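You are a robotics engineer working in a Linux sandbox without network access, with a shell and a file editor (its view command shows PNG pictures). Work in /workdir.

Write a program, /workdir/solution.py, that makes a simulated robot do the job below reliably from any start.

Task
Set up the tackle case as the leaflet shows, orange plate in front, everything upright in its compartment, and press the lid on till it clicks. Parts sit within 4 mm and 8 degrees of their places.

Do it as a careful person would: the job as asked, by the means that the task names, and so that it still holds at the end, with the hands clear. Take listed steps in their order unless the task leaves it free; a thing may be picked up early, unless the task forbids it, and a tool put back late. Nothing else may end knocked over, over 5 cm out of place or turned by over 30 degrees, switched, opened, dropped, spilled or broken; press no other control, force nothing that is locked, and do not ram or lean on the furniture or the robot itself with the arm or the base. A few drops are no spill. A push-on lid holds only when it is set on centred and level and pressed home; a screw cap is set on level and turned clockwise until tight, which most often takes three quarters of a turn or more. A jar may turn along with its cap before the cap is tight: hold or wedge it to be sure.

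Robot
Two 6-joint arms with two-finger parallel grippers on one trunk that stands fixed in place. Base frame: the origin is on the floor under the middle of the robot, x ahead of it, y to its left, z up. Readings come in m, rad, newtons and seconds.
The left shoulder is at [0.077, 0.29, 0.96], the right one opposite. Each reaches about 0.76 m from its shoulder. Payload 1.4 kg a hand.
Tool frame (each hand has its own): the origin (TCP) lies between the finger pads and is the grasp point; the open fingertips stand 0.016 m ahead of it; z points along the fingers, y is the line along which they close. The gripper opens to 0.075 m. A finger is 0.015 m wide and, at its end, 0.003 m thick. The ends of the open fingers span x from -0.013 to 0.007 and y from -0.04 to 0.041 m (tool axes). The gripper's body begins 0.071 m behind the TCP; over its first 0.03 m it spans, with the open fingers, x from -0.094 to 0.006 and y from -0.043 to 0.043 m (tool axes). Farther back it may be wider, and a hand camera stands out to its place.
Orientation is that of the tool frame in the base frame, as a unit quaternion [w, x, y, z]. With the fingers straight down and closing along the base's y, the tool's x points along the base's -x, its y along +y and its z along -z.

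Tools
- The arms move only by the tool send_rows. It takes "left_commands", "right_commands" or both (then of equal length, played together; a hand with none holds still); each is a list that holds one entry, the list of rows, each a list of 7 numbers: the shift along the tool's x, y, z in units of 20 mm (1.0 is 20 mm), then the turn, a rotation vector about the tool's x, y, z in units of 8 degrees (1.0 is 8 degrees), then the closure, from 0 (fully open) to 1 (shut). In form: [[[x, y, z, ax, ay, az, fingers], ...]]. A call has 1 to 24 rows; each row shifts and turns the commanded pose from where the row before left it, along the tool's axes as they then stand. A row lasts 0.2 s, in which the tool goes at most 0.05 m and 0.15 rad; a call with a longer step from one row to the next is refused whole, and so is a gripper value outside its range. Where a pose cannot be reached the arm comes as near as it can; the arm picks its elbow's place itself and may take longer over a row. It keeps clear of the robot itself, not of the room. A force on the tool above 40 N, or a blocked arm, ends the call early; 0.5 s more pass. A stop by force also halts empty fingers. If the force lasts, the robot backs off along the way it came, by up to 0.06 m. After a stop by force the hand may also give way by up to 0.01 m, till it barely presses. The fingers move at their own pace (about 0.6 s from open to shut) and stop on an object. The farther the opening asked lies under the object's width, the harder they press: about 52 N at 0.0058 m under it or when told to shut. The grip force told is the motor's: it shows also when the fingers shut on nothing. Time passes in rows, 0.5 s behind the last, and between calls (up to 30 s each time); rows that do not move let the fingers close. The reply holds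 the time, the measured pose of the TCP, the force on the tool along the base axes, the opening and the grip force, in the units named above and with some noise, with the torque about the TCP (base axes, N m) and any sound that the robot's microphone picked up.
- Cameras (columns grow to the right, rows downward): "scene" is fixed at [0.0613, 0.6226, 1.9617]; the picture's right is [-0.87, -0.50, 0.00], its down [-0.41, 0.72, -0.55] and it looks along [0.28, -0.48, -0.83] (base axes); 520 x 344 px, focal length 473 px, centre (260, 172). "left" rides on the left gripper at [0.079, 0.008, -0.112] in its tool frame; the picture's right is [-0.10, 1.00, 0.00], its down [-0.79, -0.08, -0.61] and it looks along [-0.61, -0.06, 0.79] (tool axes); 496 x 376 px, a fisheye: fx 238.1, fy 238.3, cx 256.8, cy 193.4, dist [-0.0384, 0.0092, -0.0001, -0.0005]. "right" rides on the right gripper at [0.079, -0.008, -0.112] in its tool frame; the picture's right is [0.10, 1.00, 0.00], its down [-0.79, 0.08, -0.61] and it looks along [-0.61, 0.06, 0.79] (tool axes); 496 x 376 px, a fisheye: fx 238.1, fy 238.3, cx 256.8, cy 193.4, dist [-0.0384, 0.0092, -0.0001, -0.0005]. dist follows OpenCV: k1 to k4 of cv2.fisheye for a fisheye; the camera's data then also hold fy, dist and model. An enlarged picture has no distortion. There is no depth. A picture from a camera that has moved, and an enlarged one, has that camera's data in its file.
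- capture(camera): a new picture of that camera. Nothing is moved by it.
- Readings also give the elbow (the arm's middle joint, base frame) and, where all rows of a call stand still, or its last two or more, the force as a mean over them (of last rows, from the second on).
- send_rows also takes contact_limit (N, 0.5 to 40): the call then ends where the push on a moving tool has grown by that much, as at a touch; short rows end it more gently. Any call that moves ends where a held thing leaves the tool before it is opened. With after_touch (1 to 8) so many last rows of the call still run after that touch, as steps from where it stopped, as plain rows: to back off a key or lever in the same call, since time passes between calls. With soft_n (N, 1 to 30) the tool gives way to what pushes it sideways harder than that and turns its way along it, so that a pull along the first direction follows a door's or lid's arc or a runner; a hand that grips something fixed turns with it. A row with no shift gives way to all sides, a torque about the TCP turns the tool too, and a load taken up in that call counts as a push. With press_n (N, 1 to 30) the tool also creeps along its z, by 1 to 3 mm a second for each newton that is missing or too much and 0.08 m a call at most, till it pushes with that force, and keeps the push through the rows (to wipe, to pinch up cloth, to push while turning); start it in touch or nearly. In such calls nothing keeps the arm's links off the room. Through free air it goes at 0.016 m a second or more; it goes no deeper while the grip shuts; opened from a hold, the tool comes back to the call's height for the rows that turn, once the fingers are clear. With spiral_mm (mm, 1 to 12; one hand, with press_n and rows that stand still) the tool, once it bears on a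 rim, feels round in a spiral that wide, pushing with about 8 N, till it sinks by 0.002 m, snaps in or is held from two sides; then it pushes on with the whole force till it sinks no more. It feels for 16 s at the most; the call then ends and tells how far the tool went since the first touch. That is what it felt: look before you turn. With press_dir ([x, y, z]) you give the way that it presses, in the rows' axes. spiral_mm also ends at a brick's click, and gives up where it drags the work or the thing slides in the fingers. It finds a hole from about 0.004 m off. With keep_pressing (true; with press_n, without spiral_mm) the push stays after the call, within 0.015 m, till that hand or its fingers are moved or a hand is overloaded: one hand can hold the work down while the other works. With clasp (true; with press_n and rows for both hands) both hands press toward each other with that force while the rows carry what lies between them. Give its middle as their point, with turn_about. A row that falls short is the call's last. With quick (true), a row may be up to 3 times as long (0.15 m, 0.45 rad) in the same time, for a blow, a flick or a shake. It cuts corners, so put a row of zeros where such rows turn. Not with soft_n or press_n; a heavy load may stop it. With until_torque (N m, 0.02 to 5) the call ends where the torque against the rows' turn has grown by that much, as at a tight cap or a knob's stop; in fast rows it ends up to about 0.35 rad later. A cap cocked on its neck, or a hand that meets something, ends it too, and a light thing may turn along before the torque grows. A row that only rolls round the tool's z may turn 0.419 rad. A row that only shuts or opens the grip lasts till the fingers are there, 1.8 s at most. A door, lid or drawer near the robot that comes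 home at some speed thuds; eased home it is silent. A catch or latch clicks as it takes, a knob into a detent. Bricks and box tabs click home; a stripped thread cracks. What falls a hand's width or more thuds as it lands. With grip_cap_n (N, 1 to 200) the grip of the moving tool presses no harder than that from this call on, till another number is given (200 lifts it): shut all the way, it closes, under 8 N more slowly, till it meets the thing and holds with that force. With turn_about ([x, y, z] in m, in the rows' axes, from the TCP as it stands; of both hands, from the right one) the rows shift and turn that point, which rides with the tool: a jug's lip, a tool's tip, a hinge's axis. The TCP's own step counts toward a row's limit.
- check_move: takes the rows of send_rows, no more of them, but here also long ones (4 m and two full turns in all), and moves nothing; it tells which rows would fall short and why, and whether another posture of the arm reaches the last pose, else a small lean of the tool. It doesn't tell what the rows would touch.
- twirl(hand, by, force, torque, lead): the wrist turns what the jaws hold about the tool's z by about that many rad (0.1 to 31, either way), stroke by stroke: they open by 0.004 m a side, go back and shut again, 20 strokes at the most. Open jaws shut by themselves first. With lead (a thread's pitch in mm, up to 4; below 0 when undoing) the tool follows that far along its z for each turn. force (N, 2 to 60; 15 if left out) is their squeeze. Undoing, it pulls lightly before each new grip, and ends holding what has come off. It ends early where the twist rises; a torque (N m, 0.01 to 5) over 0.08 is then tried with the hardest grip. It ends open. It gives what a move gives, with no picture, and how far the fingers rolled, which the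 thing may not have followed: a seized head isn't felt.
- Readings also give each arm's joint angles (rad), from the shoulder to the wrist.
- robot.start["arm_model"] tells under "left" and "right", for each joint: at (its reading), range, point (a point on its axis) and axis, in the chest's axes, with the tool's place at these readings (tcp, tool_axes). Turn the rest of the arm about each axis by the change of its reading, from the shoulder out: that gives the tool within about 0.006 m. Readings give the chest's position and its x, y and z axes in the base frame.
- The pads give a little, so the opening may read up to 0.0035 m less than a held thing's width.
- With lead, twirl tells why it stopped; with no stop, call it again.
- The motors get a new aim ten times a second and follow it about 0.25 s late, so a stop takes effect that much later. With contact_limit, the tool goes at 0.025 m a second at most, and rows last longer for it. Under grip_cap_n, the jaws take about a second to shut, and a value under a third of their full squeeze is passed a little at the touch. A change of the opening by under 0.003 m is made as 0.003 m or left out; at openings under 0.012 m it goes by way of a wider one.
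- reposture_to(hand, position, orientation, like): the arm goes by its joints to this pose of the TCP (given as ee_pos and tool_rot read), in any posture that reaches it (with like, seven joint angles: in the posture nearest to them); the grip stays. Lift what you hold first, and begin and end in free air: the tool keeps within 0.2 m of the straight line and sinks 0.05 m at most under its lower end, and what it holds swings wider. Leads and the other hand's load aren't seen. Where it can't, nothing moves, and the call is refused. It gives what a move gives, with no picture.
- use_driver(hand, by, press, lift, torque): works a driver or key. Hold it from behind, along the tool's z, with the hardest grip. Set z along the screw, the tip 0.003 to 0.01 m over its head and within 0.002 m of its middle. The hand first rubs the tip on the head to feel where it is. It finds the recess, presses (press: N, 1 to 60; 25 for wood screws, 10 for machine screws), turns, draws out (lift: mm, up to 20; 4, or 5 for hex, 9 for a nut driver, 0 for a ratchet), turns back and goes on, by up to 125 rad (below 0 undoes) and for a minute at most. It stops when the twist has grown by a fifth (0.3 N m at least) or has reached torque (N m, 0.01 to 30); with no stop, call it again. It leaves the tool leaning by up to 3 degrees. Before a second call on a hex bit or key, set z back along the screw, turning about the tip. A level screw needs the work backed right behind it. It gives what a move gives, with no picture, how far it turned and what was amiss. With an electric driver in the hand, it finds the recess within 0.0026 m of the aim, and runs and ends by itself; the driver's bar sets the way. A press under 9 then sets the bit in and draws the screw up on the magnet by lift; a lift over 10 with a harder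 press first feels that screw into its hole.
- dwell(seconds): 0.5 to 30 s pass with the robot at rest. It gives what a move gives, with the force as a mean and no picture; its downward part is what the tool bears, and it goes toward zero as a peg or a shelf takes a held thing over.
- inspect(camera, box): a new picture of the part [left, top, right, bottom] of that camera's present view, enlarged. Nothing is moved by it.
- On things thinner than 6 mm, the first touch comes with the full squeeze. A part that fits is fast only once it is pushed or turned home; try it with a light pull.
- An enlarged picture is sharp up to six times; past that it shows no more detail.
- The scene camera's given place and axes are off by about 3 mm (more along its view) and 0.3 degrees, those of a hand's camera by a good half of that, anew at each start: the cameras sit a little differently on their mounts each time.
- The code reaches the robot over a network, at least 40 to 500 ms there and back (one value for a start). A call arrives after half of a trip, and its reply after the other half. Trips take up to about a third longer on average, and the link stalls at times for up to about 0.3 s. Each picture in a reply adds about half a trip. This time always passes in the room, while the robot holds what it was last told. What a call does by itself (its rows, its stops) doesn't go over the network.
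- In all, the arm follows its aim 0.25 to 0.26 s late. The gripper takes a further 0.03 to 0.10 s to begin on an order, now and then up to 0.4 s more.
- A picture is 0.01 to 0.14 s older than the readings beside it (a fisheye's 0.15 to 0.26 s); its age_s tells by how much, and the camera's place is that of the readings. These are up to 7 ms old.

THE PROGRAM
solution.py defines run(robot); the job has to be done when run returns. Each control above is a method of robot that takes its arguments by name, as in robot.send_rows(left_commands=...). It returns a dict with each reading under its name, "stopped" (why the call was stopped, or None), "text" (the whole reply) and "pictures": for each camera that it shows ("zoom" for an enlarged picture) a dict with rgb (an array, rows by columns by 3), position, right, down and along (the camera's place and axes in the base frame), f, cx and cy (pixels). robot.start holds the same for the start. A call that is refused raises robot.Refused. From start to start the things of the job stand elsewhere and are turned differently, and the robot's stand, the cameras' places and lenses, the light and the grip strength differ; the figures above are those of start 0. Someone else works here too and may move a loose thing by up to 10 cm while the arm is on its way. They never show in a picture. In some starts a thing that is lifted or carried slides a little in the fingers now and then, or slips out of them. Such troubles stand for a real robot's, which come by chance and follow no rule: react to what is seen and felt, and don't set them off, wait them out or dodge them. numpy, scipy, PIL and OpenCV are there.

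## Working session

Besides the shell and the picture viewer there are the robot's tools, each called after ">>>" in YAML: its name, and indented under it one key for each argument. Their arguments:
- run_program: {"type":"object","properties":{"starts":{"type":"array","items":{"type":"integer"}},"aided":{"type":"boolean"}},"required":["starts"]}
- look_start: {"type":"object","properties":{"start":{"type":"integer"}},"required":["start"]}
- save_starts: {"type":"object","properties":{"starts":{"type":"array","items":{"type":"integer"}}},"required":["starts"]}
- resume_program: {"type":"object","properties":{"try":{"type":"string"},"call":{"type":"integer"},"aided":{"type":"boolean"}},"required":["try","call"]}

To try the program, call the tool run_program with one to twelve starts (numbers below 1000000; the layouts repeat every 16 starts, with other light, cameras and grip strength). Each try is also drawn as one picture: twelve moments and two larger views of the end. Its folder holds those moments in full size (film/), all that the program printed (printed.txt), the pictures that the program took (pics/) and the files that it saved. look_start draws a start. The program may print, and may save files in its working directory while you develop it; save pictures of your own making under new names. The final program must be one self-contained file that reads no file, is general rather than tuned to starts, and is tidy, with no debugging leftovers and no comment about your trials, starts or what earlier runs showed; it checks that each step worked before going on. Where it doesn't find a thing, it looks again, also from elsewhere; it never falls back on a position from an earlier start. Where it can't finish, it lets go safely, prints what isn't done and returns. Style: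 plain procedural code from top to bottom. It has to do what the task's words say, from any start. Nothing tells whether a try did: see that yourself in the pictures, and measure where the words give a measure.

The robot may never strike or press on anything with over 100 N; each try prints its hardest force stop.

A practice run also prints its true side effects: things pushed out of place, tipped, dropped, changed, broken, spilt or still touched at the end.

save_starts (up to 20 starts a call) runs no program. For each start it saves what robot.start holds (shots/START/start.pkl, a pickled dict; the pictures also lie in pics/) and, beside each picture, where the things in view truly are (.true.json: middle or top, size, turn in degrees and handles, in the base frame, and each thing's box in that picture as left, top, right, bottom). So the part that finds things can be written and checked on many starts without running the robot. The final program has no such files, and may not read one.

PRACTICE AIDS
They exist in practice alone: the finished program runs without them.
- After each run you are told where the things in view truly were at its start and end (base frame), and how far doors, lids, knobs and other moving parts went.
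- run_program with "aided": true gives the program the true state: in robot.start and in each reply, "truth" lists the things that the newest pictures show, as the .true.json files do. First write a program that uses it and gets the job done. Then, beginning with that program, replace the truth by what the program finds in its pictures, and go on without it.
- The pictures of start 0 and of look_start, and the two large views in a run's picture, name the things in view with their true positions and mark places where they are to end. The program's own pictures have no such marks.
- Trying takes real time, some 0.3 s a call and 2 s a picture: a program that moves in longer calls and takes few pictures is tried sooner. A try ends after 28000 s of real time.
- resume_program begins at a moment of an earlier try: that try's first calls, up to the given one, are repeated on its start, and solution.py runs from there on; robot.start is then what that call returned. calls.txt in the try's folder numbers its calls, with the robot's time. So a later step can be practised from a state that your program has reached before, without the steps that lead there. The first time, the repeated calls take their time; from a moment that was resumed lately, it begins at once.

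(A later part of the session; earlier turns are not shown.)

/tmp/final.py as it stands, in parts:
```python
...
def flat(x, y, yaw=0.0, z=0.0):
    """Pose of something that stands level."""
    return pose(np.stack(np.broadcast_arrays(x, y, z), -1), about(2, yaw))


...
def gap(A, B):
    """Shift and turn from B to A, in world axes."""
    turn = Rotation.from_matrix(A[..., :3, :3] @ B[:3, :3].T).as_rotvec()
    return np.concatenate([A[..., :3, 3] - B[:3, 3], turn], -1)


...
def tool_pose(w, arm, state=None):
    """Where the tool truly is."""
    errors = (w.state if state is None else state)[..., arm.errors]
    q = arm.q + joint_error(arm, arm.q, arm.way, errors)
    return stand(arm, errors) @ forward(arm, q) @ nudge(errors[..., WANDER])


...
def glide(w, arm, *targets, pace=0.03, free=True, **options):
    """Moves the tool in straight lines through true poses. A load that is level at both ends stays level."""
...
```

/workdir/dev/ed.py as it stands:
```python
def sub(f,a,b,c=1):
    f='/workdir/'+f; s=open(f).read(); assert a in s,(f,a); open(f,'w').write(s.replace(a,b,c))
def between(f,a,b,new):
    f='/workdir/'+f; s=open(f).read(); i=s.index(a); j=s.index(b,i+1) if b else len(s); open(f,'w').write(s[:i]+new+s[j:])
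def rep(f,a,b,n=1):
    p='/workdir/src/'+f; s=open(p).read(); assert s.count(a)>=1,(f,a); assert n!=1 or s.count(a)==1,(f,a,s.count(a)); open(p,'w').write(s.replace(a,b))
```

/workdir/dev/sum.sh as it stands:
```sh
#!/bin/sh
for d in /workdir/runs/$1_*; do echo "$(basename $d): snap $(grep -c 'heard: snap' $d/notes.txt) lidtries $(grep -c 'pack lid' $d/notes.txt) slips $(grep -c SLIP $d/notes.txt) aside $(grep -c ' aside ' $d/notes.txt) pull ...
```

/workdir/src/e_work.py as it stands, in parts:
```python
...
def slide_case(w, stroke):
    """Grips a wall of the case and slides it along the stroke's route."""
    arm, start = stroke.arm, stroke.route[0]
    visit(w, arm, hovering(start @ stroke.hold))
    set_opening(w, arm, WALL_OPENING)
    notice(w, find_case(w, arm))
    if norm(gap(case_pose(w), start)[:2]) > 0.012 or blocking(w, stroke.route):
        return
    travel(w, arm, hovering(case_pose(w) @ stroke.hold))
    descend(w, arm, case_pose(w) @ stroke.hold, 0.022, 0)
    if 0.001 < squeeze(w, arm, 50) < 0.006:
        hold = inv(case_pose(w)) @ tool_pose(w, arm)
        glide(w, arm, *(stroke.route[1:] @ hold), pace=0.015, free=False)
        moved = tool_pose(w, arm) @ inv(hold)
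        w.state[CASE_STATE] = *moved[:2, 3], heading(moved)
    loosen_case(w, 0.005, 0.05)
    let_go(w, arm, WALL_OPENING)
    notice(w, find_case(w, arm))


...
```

>>> run_program:
  starts: [221,222,223,224,225,226,227,228,229,230,231,232]

```text
start 221: the program ran to its end; ended at 1537 s after 924 calls; force stops 0; side effects: none; picture: runs/083_start221/film.png
truly, at the start (base frame, m): tackle case middle [0.596, -0.195, 0.761], turned 85.0 degrees; divider middle [0.42, -0.348, 0.766], turned -93.0 degrees; divider middle [0.418, -0.384, 0.766], turned -93.0 degrees; divider middle [0.415, -0.42, 0.766], turned -93.0 degrees; divider middle [0.413, -0.456, 0.766], turned -93.0 degrees; divider middle [0.411, -0.492, 0.766], turned -93.0 degrees; divider middle [0.409, -0.528, 0.766], turned -93.0 degrees; gold jigging lure middle [0.438, 0.152, 0.748], turned 131.0 degrees; teal jigging lure middle [0.404, 0.059, 0.748], turned -156.0 degrees; green bait pot middle [0.44, -0.162, 0.752], turned -62.0 degrees; blue line spool middle [0.624, 0.066, 0.749], turned -9.0 degrees; blue line spool middle [0.365, -0.67, 0.749], turned -163.0 degrees; black bait pot middle [0.521, 0.191, 0.752], turned -5.0 degrees; red bobber middle [0.42, -0.031, 0.757], turned 126.0 degrees; yellow bobber middle [0.71, 0.124, 0.757], turned -49.0 degrees; pink depth weight middle [0.59, 0.216, 0.755], turned -12.0 degrees
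truly, at the end (base frame, m): tackle case middle [0.427, -0.01, 0.761], turned -89.0 degrees; divider middle [0.428, 0.059, 0.762], turned -89.0 degrees; divider middle [0.43, -0.079, 0.762], turned -89.0 degrees; divider middle [0.369, -0.08, 0.762], turned -89.0 degrees; divider middle [0.367, 0.057, 0.762], turned -89.0 degrees; divider middle [0.489, -0.01, 0.762], turned -89.0 degrees; divider middle [0.368, -0.012, 0.762], turned -89.0 degrees; gold jigging lure middle [0.491, 0.06, 0.752], turned -89.0 degrees; teal jigging lure middle [0.491, -0.08, 0.752], turned -89.0 degrees; green bait pot middle [0.427, 0.092, 0.756], turned -151.0 degrees; blue line spool middle [0.428, 0.022, 0.753], turned 21.0 degrees; blue line spool middle [0.429, -0.043, 0.753], turned -117.0 degrees; black bait pot middle [0.429, -0.114, 0.756], turned 11.0 degrees; red bobber middle [0.365, 0.093, 0.761], turned 142.0 degrees; yellow bobber middle [0.368, 0.022, 0.761], turned -77.0 degrees; pink depth weight middle [0.368, -0.045, 0.759], turned -12.0 degrees

start 222: the program ran to its end; ended at 1810 s after 1040 calls; force stops 0; side effects: none; picture: runs/083_start222/film.png
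truly, at the start (base frame, m): tackle case middle [0.533, -0.067, 0.761], turned -89.0 degrees; divider middle [0.38, -0.279, 0.766], turned -99.0 degrees; divider middle [0.375, -0.314, 0.766], turned -99.0 degrees; divider middle [0.369, -0.35, 0.766], turned -99.0 degrees; divider middle [0.364, -0.385, 0.766], turned -99.0 degrees; divider middle [0.358, -0.421, 0.766], turned -99.0 degrees; divider middle [0.353, -0.457, 0.766], turned -99.0 degrees; gold jigging lure middle [0.414, 0.162, 0.748], turned -153.0 degrees; teal jigging lure middle [0.51, 0.124, 0.748], turned -134.0 degrees; green bait pot middle [0.353, 0.091, 0.752], turned 10.0 degrees; blue line spool middle [0.613, 0.254, 0.749], turned 69.0 degrees; blue line spool middle [0.375, -0.165, 0.749], turned 82.0 degrees; black bait pot middle [0.711, 0.137, 0.752], turned 111.0 degrees; red bobber middle [0.36, -0.069, 0.757], turned 112.0 degrees; yellow bobber middle [0.47, 0.281, 0.757], turned -154.0 degrees; pink depth weight middle [0.507, 0.392, 0.755], turned -164.0 degrees
truly, at the end (base frame, m): tackle case middle [0.435, 0.059, 0.761], turned -91.0 degrees; divider middle [0.376, 0.128, 0.762], turned -91.0 degrees; divider middle [0.374, -0.009, 0.762], turned -91.0 degrees; divider middle [0.376, 0.06, 0.762], turned -91.0 degrees; divider middle [0.436, -0.009, 0.762], turned -91.0 degrees; divider middle [0.437, 0.128, 0.762], turned -91.0 degrees; divider middle [0.497, 0.058, 0.762], turned -91.0 degrees; gold jigging lure middle [0.498, 0.128, 0.752], turned -90.0 degrees; teal jigging lure middle [0.496, -0.011, 0.752], turned -91.0 degrees; green bait pot middle [0.439, 0.162, 0.756], turned 54.0 degrees; blue line spool middle [0.437, 0.091, 0.753], turned 99.0 degrees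; blue line spool middle [0.437, 0.028, 0.753], turned 66.0 degrees; black bait pot middle [0.436, -0.046, 0.756], turned 4.0 degrees; red bobber middle [0.378, 0.163, 0.761], turned -173.0 degrees; yellow bobber middle [0.376, 0.094, 0.761], turned -95.0 degrees; pink depth weight middle [0.375, 0.026, 0.759], turned -165.0 degrees

start 223: the program ran to its end; ended at 1669 s after 1034 calls; force stops 0; side effects: none; picture: runs/083_start223/film.png
truly, at the start (base frame, m): tackle case middle [0.558, -0.118, 0.761], turned -85.0 degrees; divider middle [0.367, -0.313, 0.766], turned -97.0 degrees; divider middle [0.362, -0.348, 0.766], turned -97.0 degrees; divider middle [0.358, -0.384, 0.766], turned -97.0 degrees; divider middle [0.353, -0.42, 0.766], turned -97.0 degrees; divider middle [0.348, -0.456, 0.766], turned -97.0 degrees; divider middle [0.344, -0.491, 0.766], turned -97.0 degrees; gold jigging lure middle [0.659, 0.107, 0.748], turned 151.0 degrees; teal jigging lure middle [0.63, 0.18, 0.748], turned 155.0 degrees; green bait pot middle [0.401, 0.015, 0.752], turned -95.0 degrees; blue line spool middle [0.425, 0.246, 0.749], turned -105.0 degrees; blue line spool middle [0.387, -0.175, 0.749], turned 11.0 degrees; black bait pot middle [0.567, 0.322, 0.752], turned 74.0 degrees; red bobber middle [0.342, -0.236, 0.757], turned 3.0 degrees; yellow bobber middle [0.328, 0.235, 0.757], turned 51.0 degrees; pink depth weight middle [0.527, 0.238, 0.755], turned 15.0 degrees
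truly, at the end (base frame, m): tackle case middle [0.432, 0.032, 0.761], turned -91.0 degrees; divider middle [0.372, 0.034, 0.762], turned -92.0 degrees; divider middle [0.37, -0.034, 0.762], turned -91.0 degrees; divider middle [0.373, 0.102, 0.762], turned -91.0 degrees; divider middle [0.432, -0.036, 0.762], turned -91.0 degrees; divider middle [0.435, 0.1, 0.762], turned -91.0 degrees; divider middle [0.494, 0.031, 0.762], turned -91.0 degrees; gold jigging lure middle [0.497, 0.099, 0.752], turned -92.0 degrees; teal jigging lure middle [0.491, -0.04, 0.752], turned -92.0 degrees; green bait pot middle [0.436, 0.135, 0.756], turned -36.0 degrees; blue line spool middle [0.433, 0.064, 0.753], turned -91.0 degrees; blue line spool middle [0.431, 0.0, 0.753], turned -6.0 degrees; black bait pot middle [0.431, -0.071, 0.756], turned 72.0 degrees; red bobber middle [0.375, 0.139, 0.761], turned 75.0 degrees; yellow bobber middle [0.373, 0.068, 0.761], turned -25.0 degrees; pink depth weight middle [0.372, -0.001, 0.759], turned 14.0 degrees

start 224: the program ran to its end; ended at 1112 s after 732 calls; force stops 0; side effects: none; picture: runs/083_start224/film.png
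truly, at the start (base frame, m): tackle case middle [0.569, -0.122, 0.761], turned -84.0 degrees; divider middle [0.369, -0.329, 0.766], turned -89.0 degrees; divider middle [0.37, -0.365, 0.766], turned -89.0 degrees; divider middle [0.37, -0.401, 0.766], turned -89.0 degrees; divider middle [0.371, -0.437, 0.766], turned -89.0 degrees; divider middle [0.371, -0.473, 0.766], turned -89.0 degrees; divider middle [0.372, -0.509, 0.766], turned -89.0 degrees; gold jigging lure middle [0.381, 0.325, 0.748], turned 135.0 degrees; teal jigging lure middle [0.329, -0.002, 0.748], turned -88.0 degrees; green bait pot middle [0.472, 0.097, 0.752], turned 74.0 degrees; blue line spool middle [0.506, 0.224, 0.749], turned 178.0 degrees; blue line spool middle [0.414, -0.159, 0.749], turned -84.0 degrees; black bait pot middle [0.435, 0.166, 0.752], turned -60.0 degrees; red bobber middle [0.326, -0.161, 0.757], turned -110.0 degrees; yellow bobber middle [0.612, 0.193, 0.757], turned 51.0 degrees; pink depth weight middle [0.636, 0.101, 0.755], turned 165.0 degrees
truly, at the end (base frame, m): tackle case middle [0.454, -0.018, 0.761], turned -90.0 degrees; divider middle [0.393, -0.086, 0.762], turned -91.0 degrees; divider middle [0.394, -0.018, 0.762], turned -90.0 degrees; divider middle [0.395, 0.051, 0.762], turned -91.0 degrees; divider middle [0.456, 0.05, 0.762], turned -90.0 degrees; divider middle [0.516, -0.019, 0.762], turned -91.0 degrees; divider middle [0.454, -0.086, 0.762], turned -91.0 degrees; gold jigging lure middle [0.515, 0.05, 0.752], turned -93.0 degrees; teal jigging lure middle [0.517, -0.087, 0.752], turned -90.0 degrees; green bait pot middle [0.456, 0.085, 0.756], turned 88.0 degrees; blue line spool middle [0.455, 0.014, 0.753], turned 177.0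 degrees; blue line spool middle [0.455, -0.049, 0.753], turned -85.0 degrees; black bait pot middle [0.452, -0.121, 0.756], turned -135.0 degrees; red bobber middle [0.394, 0.086, 0.761], turned -110.0 degrees; yellow bobber middle [0.396, 0.016, 0.761], turned 66.0 degrees; pink depth weight middle [0.394, -0.053, 0.759], turned 89.0 degrees

start 225: the program ran to its end; ended at 1402 s after 850 calls; force stops 0; side effects: none; picture: runs/083_start225/film.png
truly, at the start (base frame, m): tackle case middle [0.56, 0.048, 0.761], turned -99.0 degrees; divider middle [0.351, -0.227, 0.766], turned -81.0 degrees; divider middle [0.357, -0.262, 0.766], turned -81.0 degrees; divider middle [0.362, -0.298, 0.766], turned -81.0 degrees; divider middle [0.368, -0.333, 0.766], turned -81.0 degrees; divider middle [0.374, -0.369, 0.766], turned -81.0 degrees; divider middle [0.38, -0.404, 0.766], turned -81.0 degrees; gold jigging lure middle [0.557, 0.316, 0.748], turned -128.0 degrees; teal jigging lure middle [0.362, 0.104, 0.748], turned 16.0 degrees; green bait pot middle [0.365, -0.073, 0.752], turned 54.0 degrees; blue line spool middle [0.581, 0.429, 0.749], turned -115.0 degrees; blue line spool middle [0.343, 0.032, 0.749], turned -170.0 degrees; black bait pot middle [0.656, 0.272, 0.752], turned -35.0 degrees; red bobber middle [0.387, 0.167, 0.757], turned -113.0 degrees; yellow bobber middle [0.337, 0.284, 0.757], turned -26.0 degrees; pink depth weight middle [0.413, 0.027, 0.755], turned 9.0 degrees
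truly, at the end (base frame, m): tackle case middle [0.455, 0.056, 0.761], turned -89.0 degrees; divider middle [0.396, 0.056, 0.762], turned -90.0 degrees; divider middle [0.396, -0.013, 0.762], turned -89.0 degrees; divider middle [0.395, 0.124, 0.762], turned -89.0 degrees; divider middle [0.457, -0.013, 0.762], turned -90.0 degrees; divider middle [0.456, 0.124, 0.762], turned -89.0 degrees; divider middle [0.517, 0.057, 0.762], turned -89.0 degrees; gold jigging lure middle [0.518, 0.125, 0.752], turned -90.0 degrees; teal jigging lure middle [0.518, -0.013, 0.752], turned -90.0 degrees; green bait pot middle [0.454, 0.161, 0.756], turned 99.0 degrees; blue line spool middle [0.456, 0.088, 0.753], turned -130.0 degrees; blue line spool middle [0.457, 0.025, 0.753], turned -124.0 degrees; black bait pot middle [0.456, -0.046, 0.756], turned -35.0 degrees; red bobber middle [0.396, 0.159, 0.761], turned -82.0 degrees; yellow bobber middle [0.396, 0.09, 0.761], turned 66.0 degrees; pink depth weight middle [0.395, 0.022, 0.759], turned -35.0 degrees

start 226: the program ran to its end; ended at 1522 s after 839 calls; force stops 0; side effects: none; picture: runs/083_start226/film.png
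truly, at the start (base frame, m): tackle case middle [0.616, 0.066, 0.761], turned 79.0 degrees; divider middle [0.381, -0.216, 0.766], turned -91.0 degrees; divider middle [0.381, -0.252, 0.766], turned -91.0 degrees; divider middle [0.381, -0.288, 0.766], turned -91.0 degrees; divider middle [0.381, -0.324, 0.766], turned -91.0 degrees; divider middle [0.38, -0.36, 0.766], turned -91.0 degrees; divider middle [0.38, -0.396, 0.766], turned -91.0 degrees; gold jigging lure middle [0.385, 0.222, 0.748], turned 55.0 degrees; teal jigging lure middle [0.596, 0.436, 0.748], turned 96.0 degrees; green bait pot middle [0.508, 0.334, 0.752], turned 43.0 degrees; blue line spool middle [0.595, 0.349, 0.749], turned -36.0 degrees; blue line spool middle [0.443, -0.081, 0.749], turned -113.0 degrees; black bait pot middle [0.42, 0.314, 0.752], turned 3.0 degrees; red bobber middle [0.397, 0.059, 0.757], turned -71.0 degrees; yellow bobber middle [0.454, 0.215, 0.757], turned 148.0 degrees; pink depth weight middle [0.773, 0.246, 0.755], turned -65.0 degrees
truly, at the end (base frame, m): tackle case middle [0.429, 0.067, 0.761], turned -88.0 degrees; divider middle [0.491, 0.069, 0.762], turned -88.0 degrees; divider middle [0.367, 0.133, 0.762], turned -88.0 degrees; divider middle [0.433, -0.001, 0.762], turned -88.0 degrees; divider middle [0.37, 0.064, 0.762], turned -88.0 degrees; divider middle [0.371, -0.004, 0.762], turned -88.0 degrees; divider middle [0.428, 0.135, 0.762], turned -88.0 degrees; gold jigging lure middle [0.488, 0.137, 0.752], turned -88.0 degrees; teal jigging lure middle [0.491, -0.002, 0.752], turned -88.0 degrees; green bait pot middle [0.426, 0.17, 0.756], turned 30.0 degrees; blue line spool middle [0.43, 0.098, 0.753], turned -49.0 degrees; blue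 line spool middle [0.43, 0.034, 0.753], turned -142.0 degrees; black bait pot middle [0.435, -0.037, 0.756], turned -10.0 degrees; red bobber middle [0.368, 0.168, 0.761], turned -40.0 degrees; yellow bobber middle [0.37, 0.099, 0.761], turned 149.0 degrees; pink depth weight middle [0.369, 0.031, 0.759], turned -35.0 degrees

start 227: the program ran to its end; ended at 1377 s after 874 calls; force stops 0; side effects: none; picture: runs/083_start227/film.png
truly, at the start (base frame, m): tackle case middle [0.569, -0.124, 0.761], turned -87.0 degrees; divider middle [0.337, -0.305, 0.766], turned -76.0 degrees; divider middle [0.346, -0.34, 0.766], turned -76.0 degrees; divider middle [0.355, -0.375, 0.766], turned -76.0 degrees; divider middle [0.364, -0.41, 0.766], turned -76.0 degrees; divider middle [0.372, -0.445, 0.766], turned -76.0 degrees; divider middle [0.381, -0.48, 0.766], turned -76.0 degrees; gold jigging lure middle [0.404, -0.073, 0.748], turned 125.0 degrees; teal jigging lure middle [0.347, 0.108, 0.748], turned 177.0 degrees; green bait pot middle [0.424, 0.009, 0.752], turned -102.0 degrees; blue line spool middle [0.551, 0.256, 0.749], turned 94.0 degrees; blue line spool middle [0.412, -0.172, 0.749], turned -170.0 degrees; black bait pot middle [0.311, 0.184, 0.752], turned -89.0 degrees; red bobber middle [0.617, 0.09, 0.757], turned -150.0 degrees; yellow bobber middle [0.515, 0.127, 0.757], turned -99.0 degrees; pink depth weight middle [0.709, 0.181, 0.755], turned 81.0 degrees
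truly, at the end (base frame, m): tackle case middle [0.439, -0.076, 0.761], turned -91.0 degrees; divider middle [0.38, -0.074, 0.762], turned -91.0 degrees; divider middle [0.378, -0.143, 0.762], turned -91.0 degrees; divider middle [0.381, -0.006, 0.762], turned -91.0 degrees; divider middle [0.439, -0.144, 0.762], turned -91.0 degrees; divider middle [0.442, -0.007, 0.762], turned -91.0 degrees; divider middle [0.502, -0.077, 0.762], turned -91.0 degrees; gold jigging lure middle [0.503, -0.009, 0.752], turned -91.0 degrees; teal jigging lure middle [0.501, -0.147, 0.752], turned -91.0 degrees; green bait pot middle [0.442, 0.028, 0.756], turned -73.0 degrees; blue line spool middle [0.44, -0.108, 0.753], turned 92.0 degrees; blue line spool middle [0.441, -0.043, 0.753], turned 169.0 degrees; black bait pot middle [0.44, -0.179, 0.756], turned -150.0 degrees; red bobber middle [0.381, 0.03, 0.761], turned -136.0 degrees; yellow bobber middle [0.38, -0.04, 0.761], turned -85.0 degrees; pink depth weight middle [0.379, -0.109, 0.759], turned 95.0 degrees

start 228: the program ran to its end; ended at 1585 s after 859 calls; force stops 0; side effects: none; picture: runs/083_start228/film.png
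truly, at the start (base frame, m): tackle case middle [0.607, 0.048, 0.761], turned -89.0 degrees; divider middle [0.463, -0.227, 0.766], turned -88.0 degrees; divider middle [0.464, -0.263, 0.766], turned -88.0 degrees; divider middle [0.465, -0.299, 0.766], turned -88.0 degrees; divider middle [0.467, -0.335, 0.766], turned -88.0 degrees; divider middle [0.468, -0.371, 0.766], turned -88.0 degrees; divider middle [0.469, -0.407, 0.766], turned -88.0 degrees; gold jigging lure middle [0.692, 0.258, 0.748], turned 73.0 degrees; teal jigging lure middle [0.471, 0.366, 0.748], turned -129.0 degrees; green bait pot middle [0.435, 0.211, 0.752], turned 50.0 degrees; blue line spool middle [0.708, 0.486, 0.749], turned 67.0 degrees; blue line spool middle [0.435, -0.095, 0.749], turned 62.0 degrees; black bait pot middle [0.782, 0.318, 0.752], turned 156.0 degrees; red bobber middle [0.54, 0.265, 0.757], turned -66.0 degrees; yellow bobber middle [0.756, 0.389, 0.757], turned 6.0 degrees; pink depth weight middle [0.553, 0.338, 0.755], turned -39.0 degrees
truly, at the end (base frame, m): tackle case middle [0.464, 0.057, 0.761], turned -80.0 degrees; divider middle [0.477, -0.01, 0.762], turned -80.0 degrees; divider middle [0.417, -0.02, 0.762], turned -80.0 degrees; divider middle [0.394, 0.114, 0.762], turned -80.0 degrees; divider middle [0.454, 0.124, 0.762], turned -80.0 degrees; divider middle [0.525, 0.068, 0.762], turned -80.0 degrees; divider middle [0.405, 0.047, 0.762], turned -80.0 degrees; gold jigging lure middle [0.514, 0.135, 0.752], turned -80.0 degrees; teal jigging lure middle [0.537, 0.0, 0.752], turned -80.0 degrees; green bait pot middle [0.447, 0.159, 0.756], turned 75.0 degrees; blue line spool middle [0.471, 0.027, 0.753], turned 77.0 degrees; blue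 line spool middle [0.459, 0.089, 0.753], turned 57.0 degrees; black bait pot middle [0.483, -0.047, 0.756], turned -179.0 degrees; red bobber middle [0.389, 0.149, 0.761], turned -57.0 degrees; yellow bobber middle [0.4, 0.08, 0.761], turned -1.0 degrees; pink depth weight middle [0.41, 0.014, 0.759], turned -30.0 degrees

start 229: the program ran to its end; ended at 1359 s after 764 calls; force stops 0; side effects: none; picture: runs/083_start229/film.png
truly, at the start (base frame, m): tackle case middle [0.55, -0.027, 0.761], turned -93.0 degrees; divider middle [0.37, -0.3, 0.766], turned -90.0 degrees; divider middle [0.37, -0.336, 0.766], turned -90.0 degrees; divider middle [0.37, -0.372, 0.766], turned -90.0 degrees; divider middle [0.37, -0.408, 0.766], turned -90.0 degrees; divider middle [0.37, -0.444, 0.766], turned -90.0 degrees; divider middle [0.37, -0.48, 0.766], turned -90.0 degrees; gold jigging lure middle [0.732, 0.192, 0.748], turned 174.0 degrees; teal jigging lure middle [0.373, 0.132, 0.748], turned -150.0 degrees; green bait pot middle [0.4, 0.018, 0.752], turned -116.0 degrees; blue line spool middle [0.43, 0.358, 0.749], turned -168.0 degrees; blue line spool middle [0.362, -0.198, 0.749], turned -180.0 degrees; black bait pot middle [0.519, 0.335, 0.752], turned -29.0 degrees; red bobber middle [0.308, -0.36, 0.757], turned 5.0 degrees; yellow bobber middle [0.551, 0.241, 0.757], turned -88.0 degrees; pink depth weight middle [0.607, 0.185, 0.755], turned 61.0 degrees
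truly, at the end (base frame, m): tackle case middle [0.441, -0.013, 0.761], turned -90.0 degrees; divider middle [0.442, -0.082, 0.762], turned -90.0 degrees; divider middle [0.381, 0.055, 0.762], turned -90.0 degrees; divider middle [0.381, -0.013, 0.762], turned -90.0 degrees; divider middle [0.381, -0.081, 0.762], turned -90.0 degrees; divider middle [0.503, -0.013, 0.762], turned -90.0 degrees; divider middle [0.442, 0.055, 0.762], turned -90.0 degrees; gold jigging lure middle [0.504, 0.055, 0.752], turned -90.0 degrees; teal jigging lure middle [0.504, -0.083, 0.752], turned -90.0 degrees; green bait pot middle [0.442, 0.09, 0.756], turned -86.0 degrees; blue line spool middle [0.443, 0.019, 0.753], turned 177.0 degrees; blue line spool middle [0.442, -0.045, 0.753], turned 120.0 degrees; black bait pot middle [0.441, -0.116, 0.756], turned -29.0 degrees; red bobber middle [0.382, 0.091, 0.761], turned 95.0 degrees; yellow bobber middle [0.382, 0.022, 0.761], turned -88.0 degrees; pink depth weight middle [0.381, -0.046, 0.759], turned 76.0 degrees

start 230: the program ran to its end; ended at 1422 s after 827 calls; force stops 0; side effects: none; picture: runs/083_start230/film.png
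truly, at the start (base frame, m): tackle case middle [0.544, -0.104, 0.761], turned -90.0 degrees; divider middle [0.345, -0.329, 0.766], turned -84.0 degrees; divider middle [0.348, -0.365, 0.766], turned -84.0 degrees; divider middle [0.352, -0.401, 0.766], turned -84.0 degrees; divider middle [0.356, -0.437, 0.766], turned -84.0 degrees; divider middle [0.359, -0.472, 0.766], turned -84.0 degrees; divider middle [0.363, -0.508, 0.766], turned -84.0 degrees; gold jigging lure middle [0.581, 0.333, 0.748], turned 44.0 degrees; teal jigging lure middle [0.399, -0.065, 0.748], turned 83.0 degrees; green bait pot middle [0.59, 0.155, 0.752], turned -113.0 degrees; blue line spool middle [0.414, 0.18, 0.749], turned 137.0 degrees; blue line spool middle [0.31, -0.238, 0.749], turned 169.0 degrees; black bait pot middle [0.406, -0.179, 0.752], turned -73.0 degrees; red bobber middle [0.366, 0.11, 0.757], turned -96.0 degrees; yellow bobber middle [0.393, 0.042, 0.757], turned -89.0 degrees; pink depth weight middle [0.734, 0.142, 0.755], turned -55.0 degrees
truly, at the end (base frame, m): tackle case middle [0.448, -0.07, 0.761], turned -90.0 degrees; divider middle [0.388, -0.139, 0.762], turned -90.0 degrees; divider middle [0.388, -0.071, 0.762], turned -90.0 degrees; divider middle [0.449, -0.138, 0.762], turned -90.0 degrees; divider middle [0.388, -0.001, 0.762], turned -90.0 degrees; divider middle [0.448, -0.002, 0.762], turned -90.0 degrees; divider middle [0.51, -0.07, 0.762], turned -90.0 degrees; gold jigging lure middle [0.508, -0.003, 0.752], turned -90.0 degrees; teal jigging lure middle [0.511, -0.139, 0.752], turned -90.0 degrees; green bait pot middle [0.448, 0.033, 0.756], turned -98.0 degrees; blue line spool middle [0.449, -0.039, 0.753], turned 152.0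 degrees; blue line spool middle [0.45, -0.101, 0.753], turned 66.0 degrees; black bait pot middle [0.45, -0.173, 0.756], turned -88.0 degrees; red bobber middle [0.387, 0.032, 0.761], turned -157.0 degrees; yellow bobber middle [0.388, -0.037, 0.761], turned -44.0 degrees; pink depth weight middle [0.388, -0.106, 0.759], turned -85.0 degrees

start 231: the program ran to its end; ended at 1791 s after 939 calls; force stops 0; side effects: none; picture: runs/083_start231/film.png
truly, at the start (base frame, m): tackle case middle [0.662, 0.055, 0.761], turned -91.0 degrees; divider middle [0.492, -0.081, 0.766], turned -93.0 degrees; divider middle [0.49, -0.117, 0.766], turned -93.0 degrees; divider middle [0.488, -0.153, 0.766], turned -93.0 degrees; divider middle [0.486, -0.189, 0.766], turned -93.0 degrees; divider middle [0.484, -0.225, 0.766], turned -93.0 degrees; divider middle [0.482, -0.26, 0.766], turned -93.0 degrees; gold jigging lure middle [0.649, 0.415, 0.748], turned -112.0 degrees; teal jigging lure middle [0.491, 0.403, 0.748], turned -75.0 degrees; green bait pot middle [0.468, 0.246, 0.752], turned -30.0 degrees; blue line spool middle [0.644, 0.301, 0.749], turned -180.0 degrees; blue line spool middle [0.474, 0.18, 0.749], turned 92.0 degrees; black bait pot middle [0.426, 0.101, 0.752], turned -119.0 degrees; red bobber middle [0.531, 0.048, 0.757], turned -87.0 degrees; yellow bobber middle [0.473, 0.021, 0.757], turned 137.0 degrees; pink depth weight middle [0.757, 0.36, 0.755], turned -11.0 degrees
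truly, at the end (base frame, m): tackle case middle [0.474, 0.097, 0.761], turned -90.0 degrees; divider middle [0.536, 0.098, 0.762], turned -90.0 degrees; divider middle [0.476, 0.166, 0.762], turned -90.0 degrees; divider middle [0.415, 0.166, 0.762], turned -90.0 degrees; divider middle [0.415, 0.097, 0.762], turned -90.0 degrees; divider middle [0.414, 0.029, 0.762], turned -90.0 degrees; divider middle [0.475, 0.029, 0.762], turned -90.0 degrees; gold jigging lure middle [0.536, 0.165, 0.752], turned -90.0 degrees; teal jigging lure middle [0.534, 0.028, 0.752], turned -90.0 degrees; green bait pot middle [0.476, 0.201, 0.756], turned -30.0 degrees; blue line spool middle [0.475, 0.065, 0.753], turned 180.0 degrees; blue line spool middle [0.476, 0.129, 0.753], turned 106.0 degrees; black bait pot middle [0.475, -0.007, 0.756], turned -90.0 degrees; red bobber middle [0.415, 0.201, 0.761], turned -86.0 degrees; yellow bobber middle [0.415, 0.133, 0.761], turned 121.0 degrees; pink depth weight middle [0.415, 0.063, 0.759], turned -71.0 degrees

start 232: the program ran to its end; ended at 1347 s after 866 calls; force stops 0; side effects: none; picture: runs/083_start232/film.png
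truly, at the start (base frame, m): tackle case middle [0.574, 0.047, 0.761], turned -86.0 degrees; divider middle [0.423, -0.224, 0.766], turned -90.0 degrees; divider middle [0.423, -0.26, 0.766], turned -90.0 degrees; divider middle [0.423, -0.296, 0.766], turned -90.0 degrees; divider middle [0.422, -0.332, 0.766], turned -90.0 degrees; divider middle [0.422, -0.368, 0.766], turned -90.0 degrees; divider middle [0.422, -0.404, 0.766], turned -90.0 degrees; gold jigging lure middle [0.726, 0.476, 0.748], turned 139.0 degrees; teal jigging lure middle [0.387, 0.246, 0.748], turned 72.0 degrees; green bait pot middle [0.42, 0.076, 0.752], turned 112.0 degrees; blue line spool middle [0.699, 0.288, 0.749], turned 148.0 degrees; blue line spool middle [0.423, -0.069, 0.749], turned 157.0 degrees; black bait pot middle [0.503, 0.402, 0.752], turned -4.0 degrees; red bobber middle [0.445, -0.162, 0.757], turned -60.0 degrees; yellow bobber middle [0.427, 0.367, 0.757], turned -153.0 degrees; pink depth weight middle [0.716, 0.153, 0.755], turned 18.0 degrees
truly, at the end (base frame, m): tackle case middle [0.43, 0.038, 0.761], turned -90.0 degrees; divider middle [0.371, -0.031, 0.762], turned -90.0 degrees; divider middle [0.492, 0.039, 0.762], turned -90.0 degrees; divider middle [0.432, 0.106, 0.762], turned -90.0 degrees; divider middle [0.37, 0.038, 0.762], turned -90.0 degrees; divider middle [0.432, -0.03, 0.762], turned -90.0 degrees; divider middle [0.371, 0.107, 0.762], turned -90.0 degrees; gold jigging lure middle [0.49, 0.109, 0.752], turned -90.0 degrees; teal jigging lure middle [0.491, -0.03, 0.752], turned -88.0 degrees; green bait pot middle [0.43, 0.141, 0.756], turned 157.0 degrees; blue line spool middle [0.431, 0.007, 0.753], turned 178.0 degrees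; blue line spool middle [0.431, 0.07, 0.753], turned 128.0 degrees; black bait pot middle [0.43, -0.064, 0.756], turned -4.0 degrees; red bobber middle [0.37, 0.142, 0.761], turned -75.0 degrees; yellow bobber middle [0.371, 0.072, 0.761], turned -153.0 degrees; pink depth weight middle [0.369, 0.005, 0.759], turned -12.0 degrees
```

```bash
cd /workdir; dev/sum.sh 083; grep -h "in place" runs/083_*/notes.txt | python3 -c "
import sys,re,numpy as np
R=[(l.split('[')[0],np.array(l.split('[')[1].split(']')[0].split(),float)) for l in sys.stdin]
R=[(np.hypot(*v[:2]),n,v) for n,v in R]; R.sort(key=lambda r:-r[0])
print(len(R)); [print(round(a,1),n,v) for a,n,v in R[:8]]"; python3 - <<'E'
import cv2,glob,numpy as np
ims=[]
for d in sorted(glob.glob('/workdir/runs/083_*')):
    im=cv2.imread(d+'/film.png'); ims.append(im)
print(ims[0].shape); print(sorted(glob.glob('/workdir/runs/083_start221/film/*')))
E
```

```text
083_start221: snap 1 lidtries 1 slips 0 aside 9 pull 0 packs 22 stops 0 moved 0 heard:       1 heard: snap 
083_start222: snap 1 lidtries 1 slips 1 aside 7 pull 0 packs 23 stops 1 moved 0 heard:       1 heard: snap 
083_start223: snap 1 lidtries 1 slips 1 aside 6 pull 0 packs 22 stops 1 moved 0 heard:       1 heard: snap 
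083_start224: snap 1 lidtries 1 slips 0 aside 2 pull 0 packs 18 stops 0 moved 0 heard:       1 heard: snap 
083_start225: snap 1 lidtries 1 slips 0 aside 6 pull 0 packs 18 stops 0 moved 0 heard:       1 heard: snap 
083_start226: snap 1 lidtries 1 slips 0 aside 7 pull 0 packs 21 stops 0 moved 0 heard:       1 heard: snap 
083_start227: snap 1 lidtries 1 slips 0 aside 6 pull 0 packs 21 stops 0 moved 0 heard:       1 heard: snap 
083_start228: snap 1 lidtries 1 slips 0 aside 8 pull 0 packs 24 stops 0 moved 0 heard:       1 heard: snap 
083_start229: snap 1 lidtries 2 slips 0 aside 3 pull 0 packs 22 stops 0 moved 0 heard:       1 heard: snap 
083_start230: snap 1 lidtries 1 slips 0 aside 6 pull 0 packs 20 stops 0 moved 0 heard:       1 heard: snap 
083_start231: snap 1 lidtries 4 slips 0 aside 11 pull 2 packs 25 stops 0 moved 0 heard:       1 heard: snap 
083_start232: snap 1 lidtries 1 slips 0 aside 6 pull 0 packs 22 stops 0 moved 0 heard:       1 heard: snap 
153
3.1 483 in place gold lure  [  3.1   0.    0.1   0.    0.  -52.7]
3.0 486 in place gold lure  [  3.   -0.2   0.3   0.   -0.  -53.6]
2.8 791 in place pink weight  [-2.   2.  -0.3 -0.   0.  -0. ]
2.8 600 in place spool  [-1.8  2.1  0.5  0.  -0.   0. ]
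2.7 603 in place spool  [-1.8  2.   0.4  0.   0.  -0. ]
2.7 794 in place pink weight  [-2.   1.8 -0.5 -0.  -0.  -0. ]
2.7 459 in place gold lure  [-0.9 -2.5 -0.   0.  -0.  -5.1]
2.5 771 in place pink weight  [-2.1  1.4 -0.6 -0.  -0.  -0. ]
(1000, 1280, 3)
['/workdir/runs/083_start221/film/00_0s.png', '/workdir/runs/083_start221/film/01_40s.png', '/workdir/runs/083_start221/film/02_86s.png', '/workdir/runs/083_start221/film/03_174s.png', '/workdir/runs/083_start221/film/04_256s.png', '/workdir/runs/083_start221/film/05_365s.png', '/workdir/runs/083_start221/film/06_517s.png', '/workdir/runs/083_start221/film/07_709s.png', '/workdir/runs/083_start221/film/08_921s.png', '/workdir/runs/083_start221/film/09_1138s.png', '/workdir/runs/083_start221/film/10_1329s.png', '/workdir/runs/083_start221/film/11_1537s.png']
```

View /workdir/runs/083_start222/film.png

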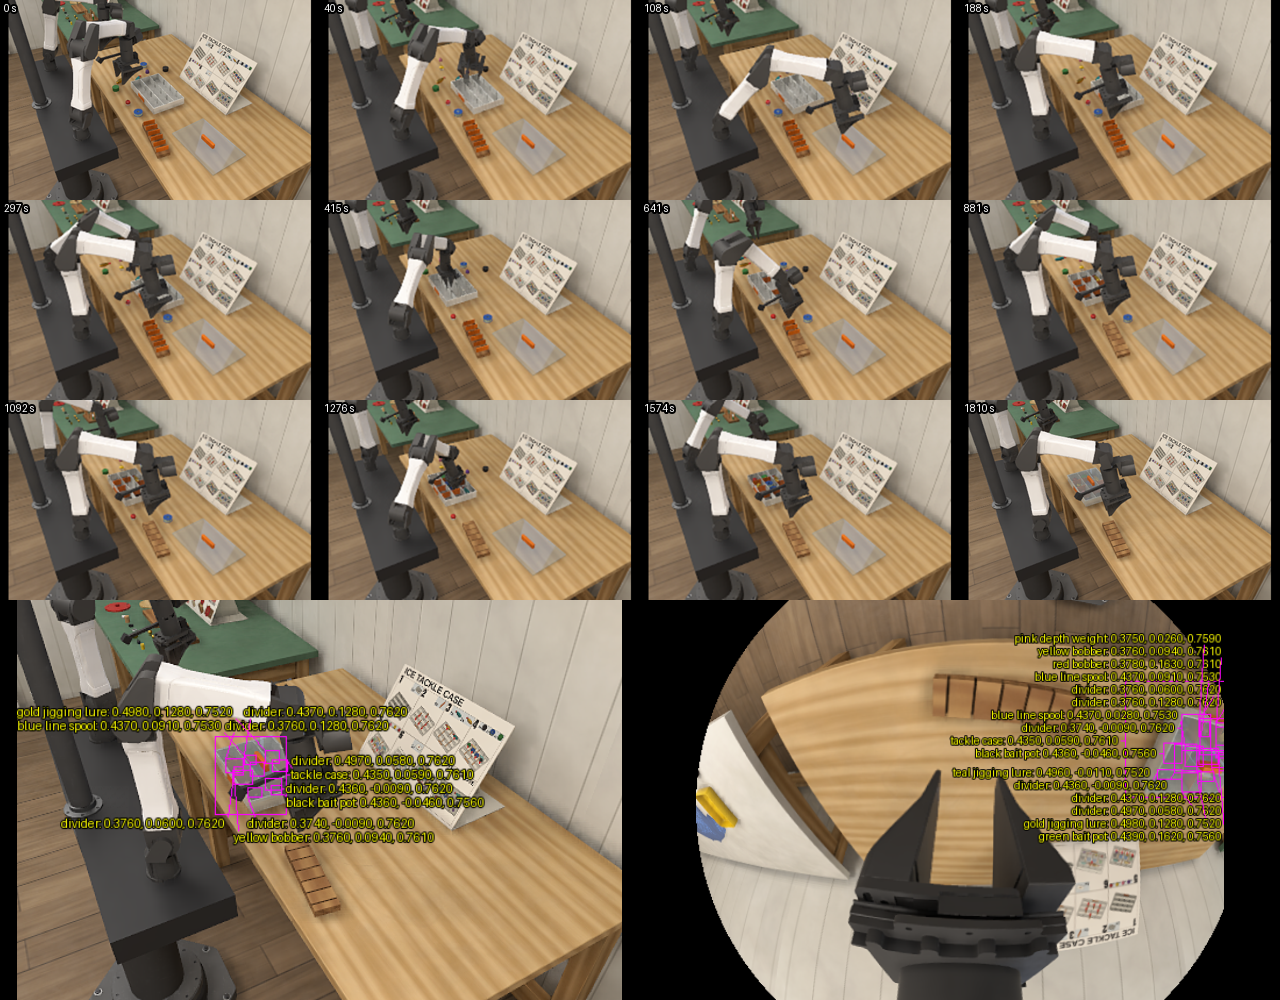

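```bash
cd /workdir; for s in 222 223; do grep -B6 -A14 SLIP runs/083_start$s/notes.txt | cut -c1-130; echo; done; cat dev/final.py
```

```text
497 measure 0.92 0.85 0.78
500 sunk [-0.9  1.6 -1.3 -6.9 -4.   6.4]
501 width 0.0206
506 measure 0.93 0.63 0.92
506 grip [-0.1  0.1  0.  -1.   1.5 19.6]
507 STOP stopped in row 4 (left hand): the held thing left the tool; the commanded pose is now the measured one
508 SLIP [0.492 0.124 0.045]
524 closer [('gold lure', np.float64(0.99))]
524 pack gold lure ('left', array([0.497, 0.129]), np.float64(5.4), 10)
532 measure 0.94 0.86 0.98
535 measure 0.92 0.86 0.96
538 sunk [-0.3  1.2 -1.3 -4.5 -0.8 -0.4]
539 width 0.0215
544 measure 0.65 0.67 0.96
544 grip [-0.4 -0.4 -1.6 -1.   2.2 27.9]
550 laid [ 0.  -0.2  1.3  0.7  5.  -2.5]
553 up 0.03 [ -2.8  -1.6 -16.8]
557 measure 0.94 0.89 0.97
557 in place gold lure [-0.5 -0.4  0.2  0.   0.   6.6] None
557 CK 557
561 closer [('teal lure', np.float64(0.96))]

492 pack teal lure ('right', array([ 0.39 , -0.212]), np.float64(1.3), 10)
498 measure 0.96 0.83 0.97
501 measure 0.97 0.82 0.96
504 sunk [-0.3  0.2 -0.3 -2.   0.4 -4.6]
505 width 0.0202
506 STOP stopped in row 14 (right hand): the held thing left the tool; the commanded pose is now the measured one
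507 SLIP [ 0.448 -0.122  0.083]
520 closer [('teal lure', np.float64(0.96))]
520 pack teal lure None
520 aside teal lure [ 0.492 -0.138] None
520 stroke left [-0.03  -0.033] 11 11
534 up 0.02 [ -4.6   0.7 -17.1]
536 case [ 0.43   0.02  -0.041]
536 stroke left [-0.03  -0.033] 11 11
547 up 0.02 [ -2.2  -0.8 -17.3]
549 case [ 0.429  0.025 -0.041]
549 stroke left [-0.03  -0.033] 11 11
560 up 0.02 [ -2.8  -1.5 -16.9]
562 case [ 0.43   0.025 -0.042]
562 stroke left [-0.03  -0.033] 11 11
573 up 0.02 [ -2.1  -1.4 -16.5]

# builds the tidy solution.py
import glob,re,ast,sys
text='\n\n\n'.join(open(f).read().strip('\n') for f in sorted(glob.glob('/workdir/src/[a-z]_*.py')))+'\n'
text=''.join(l for l in text.splitlines(True) if not re.match(r'\s*(note|checkpoint)\(',l))
text=re.sub(r'\n{4,}','\n\n\n',text); text=re.sub(r'(# -{20,} [^\n]*)\n\n\n',r'\1\n\n',text)
tree=ast.parse(text)
open(sys.argv[1] if len(sys.argv)>1 else '/workdir/solution.py','w').write(text)
for i,l in enumerate(text.split('\n'),1):
    if len(l)>120: print('long',i,len(l),l.strip()[:70])
names=[n.id for n in ast.walk(tree) if isinstance(n,ast.Name) and isinstance(n.ctx,ast.Load)]
for n in tree.body:
    if isinstance(n,(ast.FunctionDef,ast.ClassDef)) and n.name not in names and n.name!='run': print('unused',n.name)
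    if isinstance(n,ast.Assign):
        for t in ast.walk(n):
            if isinstance(t,ast.Name) and isinstance(t.ctx,ast.Store) and t.id not in names: print('unused',t.id)
    if isinstance(n,ast.FunctionDef):
        used={x.id for x in ast.walk(n) if isinstance(x,ast.Name) and isinstance(x.ctx,ast.Load)}
        for x in ast.walk(n):
            if isinstance(x,ast.Name) and isinstance(x.ctx,ast.Store) and x.id not in used and x.id!='_': print('unused local',n.name,x.id)
        for a in n.args.args:
            if a.arg not in used: print('unused arg',n.name,a.arg)
```

```bash
cd /workdir; grep -A70 SLIP runs/083_start223/notes.txt | grep -v "measure\| up " | cut -c1-130 | head -50; grep "case \[\|stand" runs/083_start223/notes.txt | head -5
```

```text
507 SLIP [ 0.448 -0.122  0.083]
520 closer [('teal lure', np.float64(0.96))]
520 pack teal lure None
520 aside teal lure [ 0.492 -0.138] None
520 stroke left [-0.03  -0.033] 11 11
536 case [ 0.43   0.02  -0.041]
536 stroke left [-0.03  -0.033] 11 11
549 case [ 0.429  0.025 -0.041]
549 stroke left [-0.03  -0.033] 11 11
562 case [ 0.43   0.025 -0.042]
562 stroke left [-0.03  -0.033] 11 11
575 case [ 0.43   0.026 -0.041]
575 stroke left [-0.03  -0.033] 11 11
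588 case [ 0.431  0.025 -0.041]
588 stroke left [-0.03  -0.033] 11 11
601 case [ 0.43   0.026 -0.041]
601 stroke left [-0.03  -0.033] 11 11
614 case [ 0.43   0.026 -0.041]
614 stroke left [-0.03  -0.033] 11 11
627 case [ 0.431  0.029 -0.029]
633 closer [('teal lure', np.float64(0.93))]
633 pack teal lure ('right', array([ 0.492, -0.138]), np.float64(5.8), 10)
645 sunk [ 2.7 -0.6  1.   4.3 14.5  0.9]
646 width 0.0203
651 grip [ 0.1 -0.3 -1.1 -0.7 -0.8  8.4]
657 laid [-1.8 -1.2  0.7 -2.   3.7  1.9]
661 laid [-0.9 -0.6 -0.3 -1.4  1.7  1.9]
668 in place teal lure [ 1.2 -1.4 -0.8 -0.  -0.  -4.3] None
668 CK 668
673 closer [('green pot', np.float64(0.98))]
673 pack green pot ('left', array([0.39, 0.45]), np.float64(1.0), 15)
683 sunk [-0.9  1.1  0.   0.2  0.7  0.1]
684 width 0.0376
689 grip [-1.1 -0.1 -4.7 -1.5  0.8 -0.4]
695 laid [-1.1  0.1  0.8 -1.6  4.8  3.9]
702 in place green pot [-0.253 -0.043  0.031  0.    -0.     0.   ] None
702 CK 702
706 closer [('spool', np.float64(0.88)), ('spool', np.float64(0.86))]
711 closer [('spool', np.float64(0.86)), ('spool', np.float64(0.88))]
711 pack spool ('left', array([0.423, 0.244]), np.float64(2.2), 20)
722 sunk [ 0.6 -0.3 -0.7  0.3 -1.  -0.5]
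723 width 0.0451
728 grip [ 0.422  0.057 -0.007  0.224  0.531 -0.652]
734 laid [-0.6  0.4  0.4  2.9  6.2 -0.1]
741 in place spool [-1.6 -0.2  0.3 -0.   0.  -0. ] None
741 CK 741
741 pack spool ('right', array([ 0.452, -0.332]), np.float64(2.2), 20)
66 stand [ 0.555 -0.121  0.08 ] [0.43 0.02 0.  ]
166 case [ 0.433  0.011 -0.006]
184 case [ 0.431  0.014 -0.019]
536 case [ 0.43   0.02  -0.041]
549 case [ 0.429  0.025 -0.041]
```

```bash
cd /workdir; for d in runs/083_* runs/075_*; do echo "$(basename $d) $(grep ' stand \| case \[' $d/notes.txt | sed 's/^[0-9]* //; s/stand \[[^]]*\]/goal/; s/case //' | tr -s ' ' | tr '\n' ' ' | cut -c1-230)"; done
```

```text
083_start221 goal [ 0.43 -0.01 0. ] [ 0.425 -0.004 0.701] [ 0.428 -0.007 0.019] 
083_start222 goal [0.43 0.065 0. ] [ 0.434 0.054 -0.012] [ 0.432 0.059 -0.014] 
083_start223 goal [0.43 0.02 0. ] [ 0.433 0.011 -0.006] [ 0.431 0.014 -0.019] [ 0.43 0.02 -0.041] [ 0.429 0.025 -0.041] [ 0.43 0.025 -0.042] [ 0.43 0.026 -0.041] [ 0.431 0.025 -0.041] [ 0.43 0.026 -0.041] [ 0.43 0.026 -0.041] [ 0.431 0.029 -0.
083_start224 goal [ 0.445 -0.01 0. ] [ 0.45 -0.017 -0.01 ] 
083_start225 goal [0.43 0.05 0. ] [0.437 0.053 0.008] 
083_start226 goal [0.43 0.065 0. ] [0.398 0.065 0.72 ] [0.427 0.067 0.035] 
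083_start227 goal [ 0.43 -0.07 0. ] [ 0.437 -0.075 -0.016] 
083_start228 goal [0.451 0.05 0.14 ] [0.456 0.054 0.173] 
083_start229 goal [ 0.43 -0.01 0. ] [ 0.438 -0.012 -0.022] [ 0.435 -0.01 0.002] 
083_start230 goal [ 0.445 -0.07 0. ] [ 0.455 -0.073 -0.02 ] [ 0.451 -0.07 -0.001] 
083_start231 goal [0.472 0.095 0. ] [0.48 0.103 0.044] [ 0.472 0.098 -0.001] 
083_start232 goal [0.43 0.035 0. ] [0.438 0.037 0.027] [0.434 0.036 0.002] 
075_start201 goal [0.43 0.02 0. ] [ 0.435 0.018 -0.863] [ 0.431 0.018 -0.038] 
075_start202 goal [0.43 0.065 0. ] [ 0.44 0.058 -0.025] [ 0.436 0.06 -0.023] 
075_start203 goal [0.43 0.02 0.14] [0.439 0.013 0.112] [0.435 0.015 0.11 ] 
075_start204 goal [ 0.43 -0.04 -0.14] [ 0.44 -0.045 -0.141] [ 0.439 -0.044 -0.14 ] [ 0.438 -0.044 -0.152] goal [ 0.437 -0.044 -0.15 ] goal [ 0.437 -0.044 -0.15 ] goal [ 0.437 -0.044 -0.15 ] goal [ 0.437 -0.044 -0.15 ] goal [ 0.437 -0.044 -0.15
075_start205 goal [ 0.43 -0.01 0. ] [ 0.425 -0.005 0.699] [ 0.429 -0.01 0.033] 
075_start206 goal [0.43 0.065 0. ] [ 0.435 0.053 -0.019] [ 0.432 0.061 -0.011] 
075_start207 goal [0.43 0.02 0. ] [ 0.436 0.011 -0.009] [ 0.433 0.013 -0.014] 
075_start208 goal [ 0.46 -0.01 0. ] [ 0.468 -0.021 -0.017] [ 0.464 -0.016 -0.02 ] 
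075_start209 goal [0.43 0.05 0. ] [0.436 0.051 0.006] 
075_start210 goal [0.43 0.065 0. ] [0.4 0. 1.1] [0.427 0.071 0.056] [0.428 0.07 0.039] 
075_start211 goal [ 0.43 -0.07 0. ] [ 0.434 -0.071 -0.008] 
075_start212 goal [0.451 0.035 0.14 ] [0.457 0.036 0.161] 
```

```bash
cd /workdir/dev; python3 - <<'E'
from ed import *
rep('e_work.py','''        glide(w, arm, *(stroke.route[1:] @ hold), pace=0.015, free=False)
''','''        if glide(w, arm, *(stroke.route[1:] @ hold), pace=0.015, free=False):
            short = np.clip(gap(stroke.route[-1] @ hold, tool_pose(w, arm))[:2], -0.012, 0.012)
            glide(w, arm, flat(*short) @ stroke.route[-1] @ hold, pace=0.008, free=False)
''')
rep('e_work.py','''"""Grips a wall of the case and slides it along the stroke's route."""''','''"""Grips a wall of the case and slides it along the stroke's route, then aims past what the soft arm lacks."""''')
E
python3 final.py /tmp/final_try.py; cd ..; dev/mk.sh
```

```text
(no output)
```

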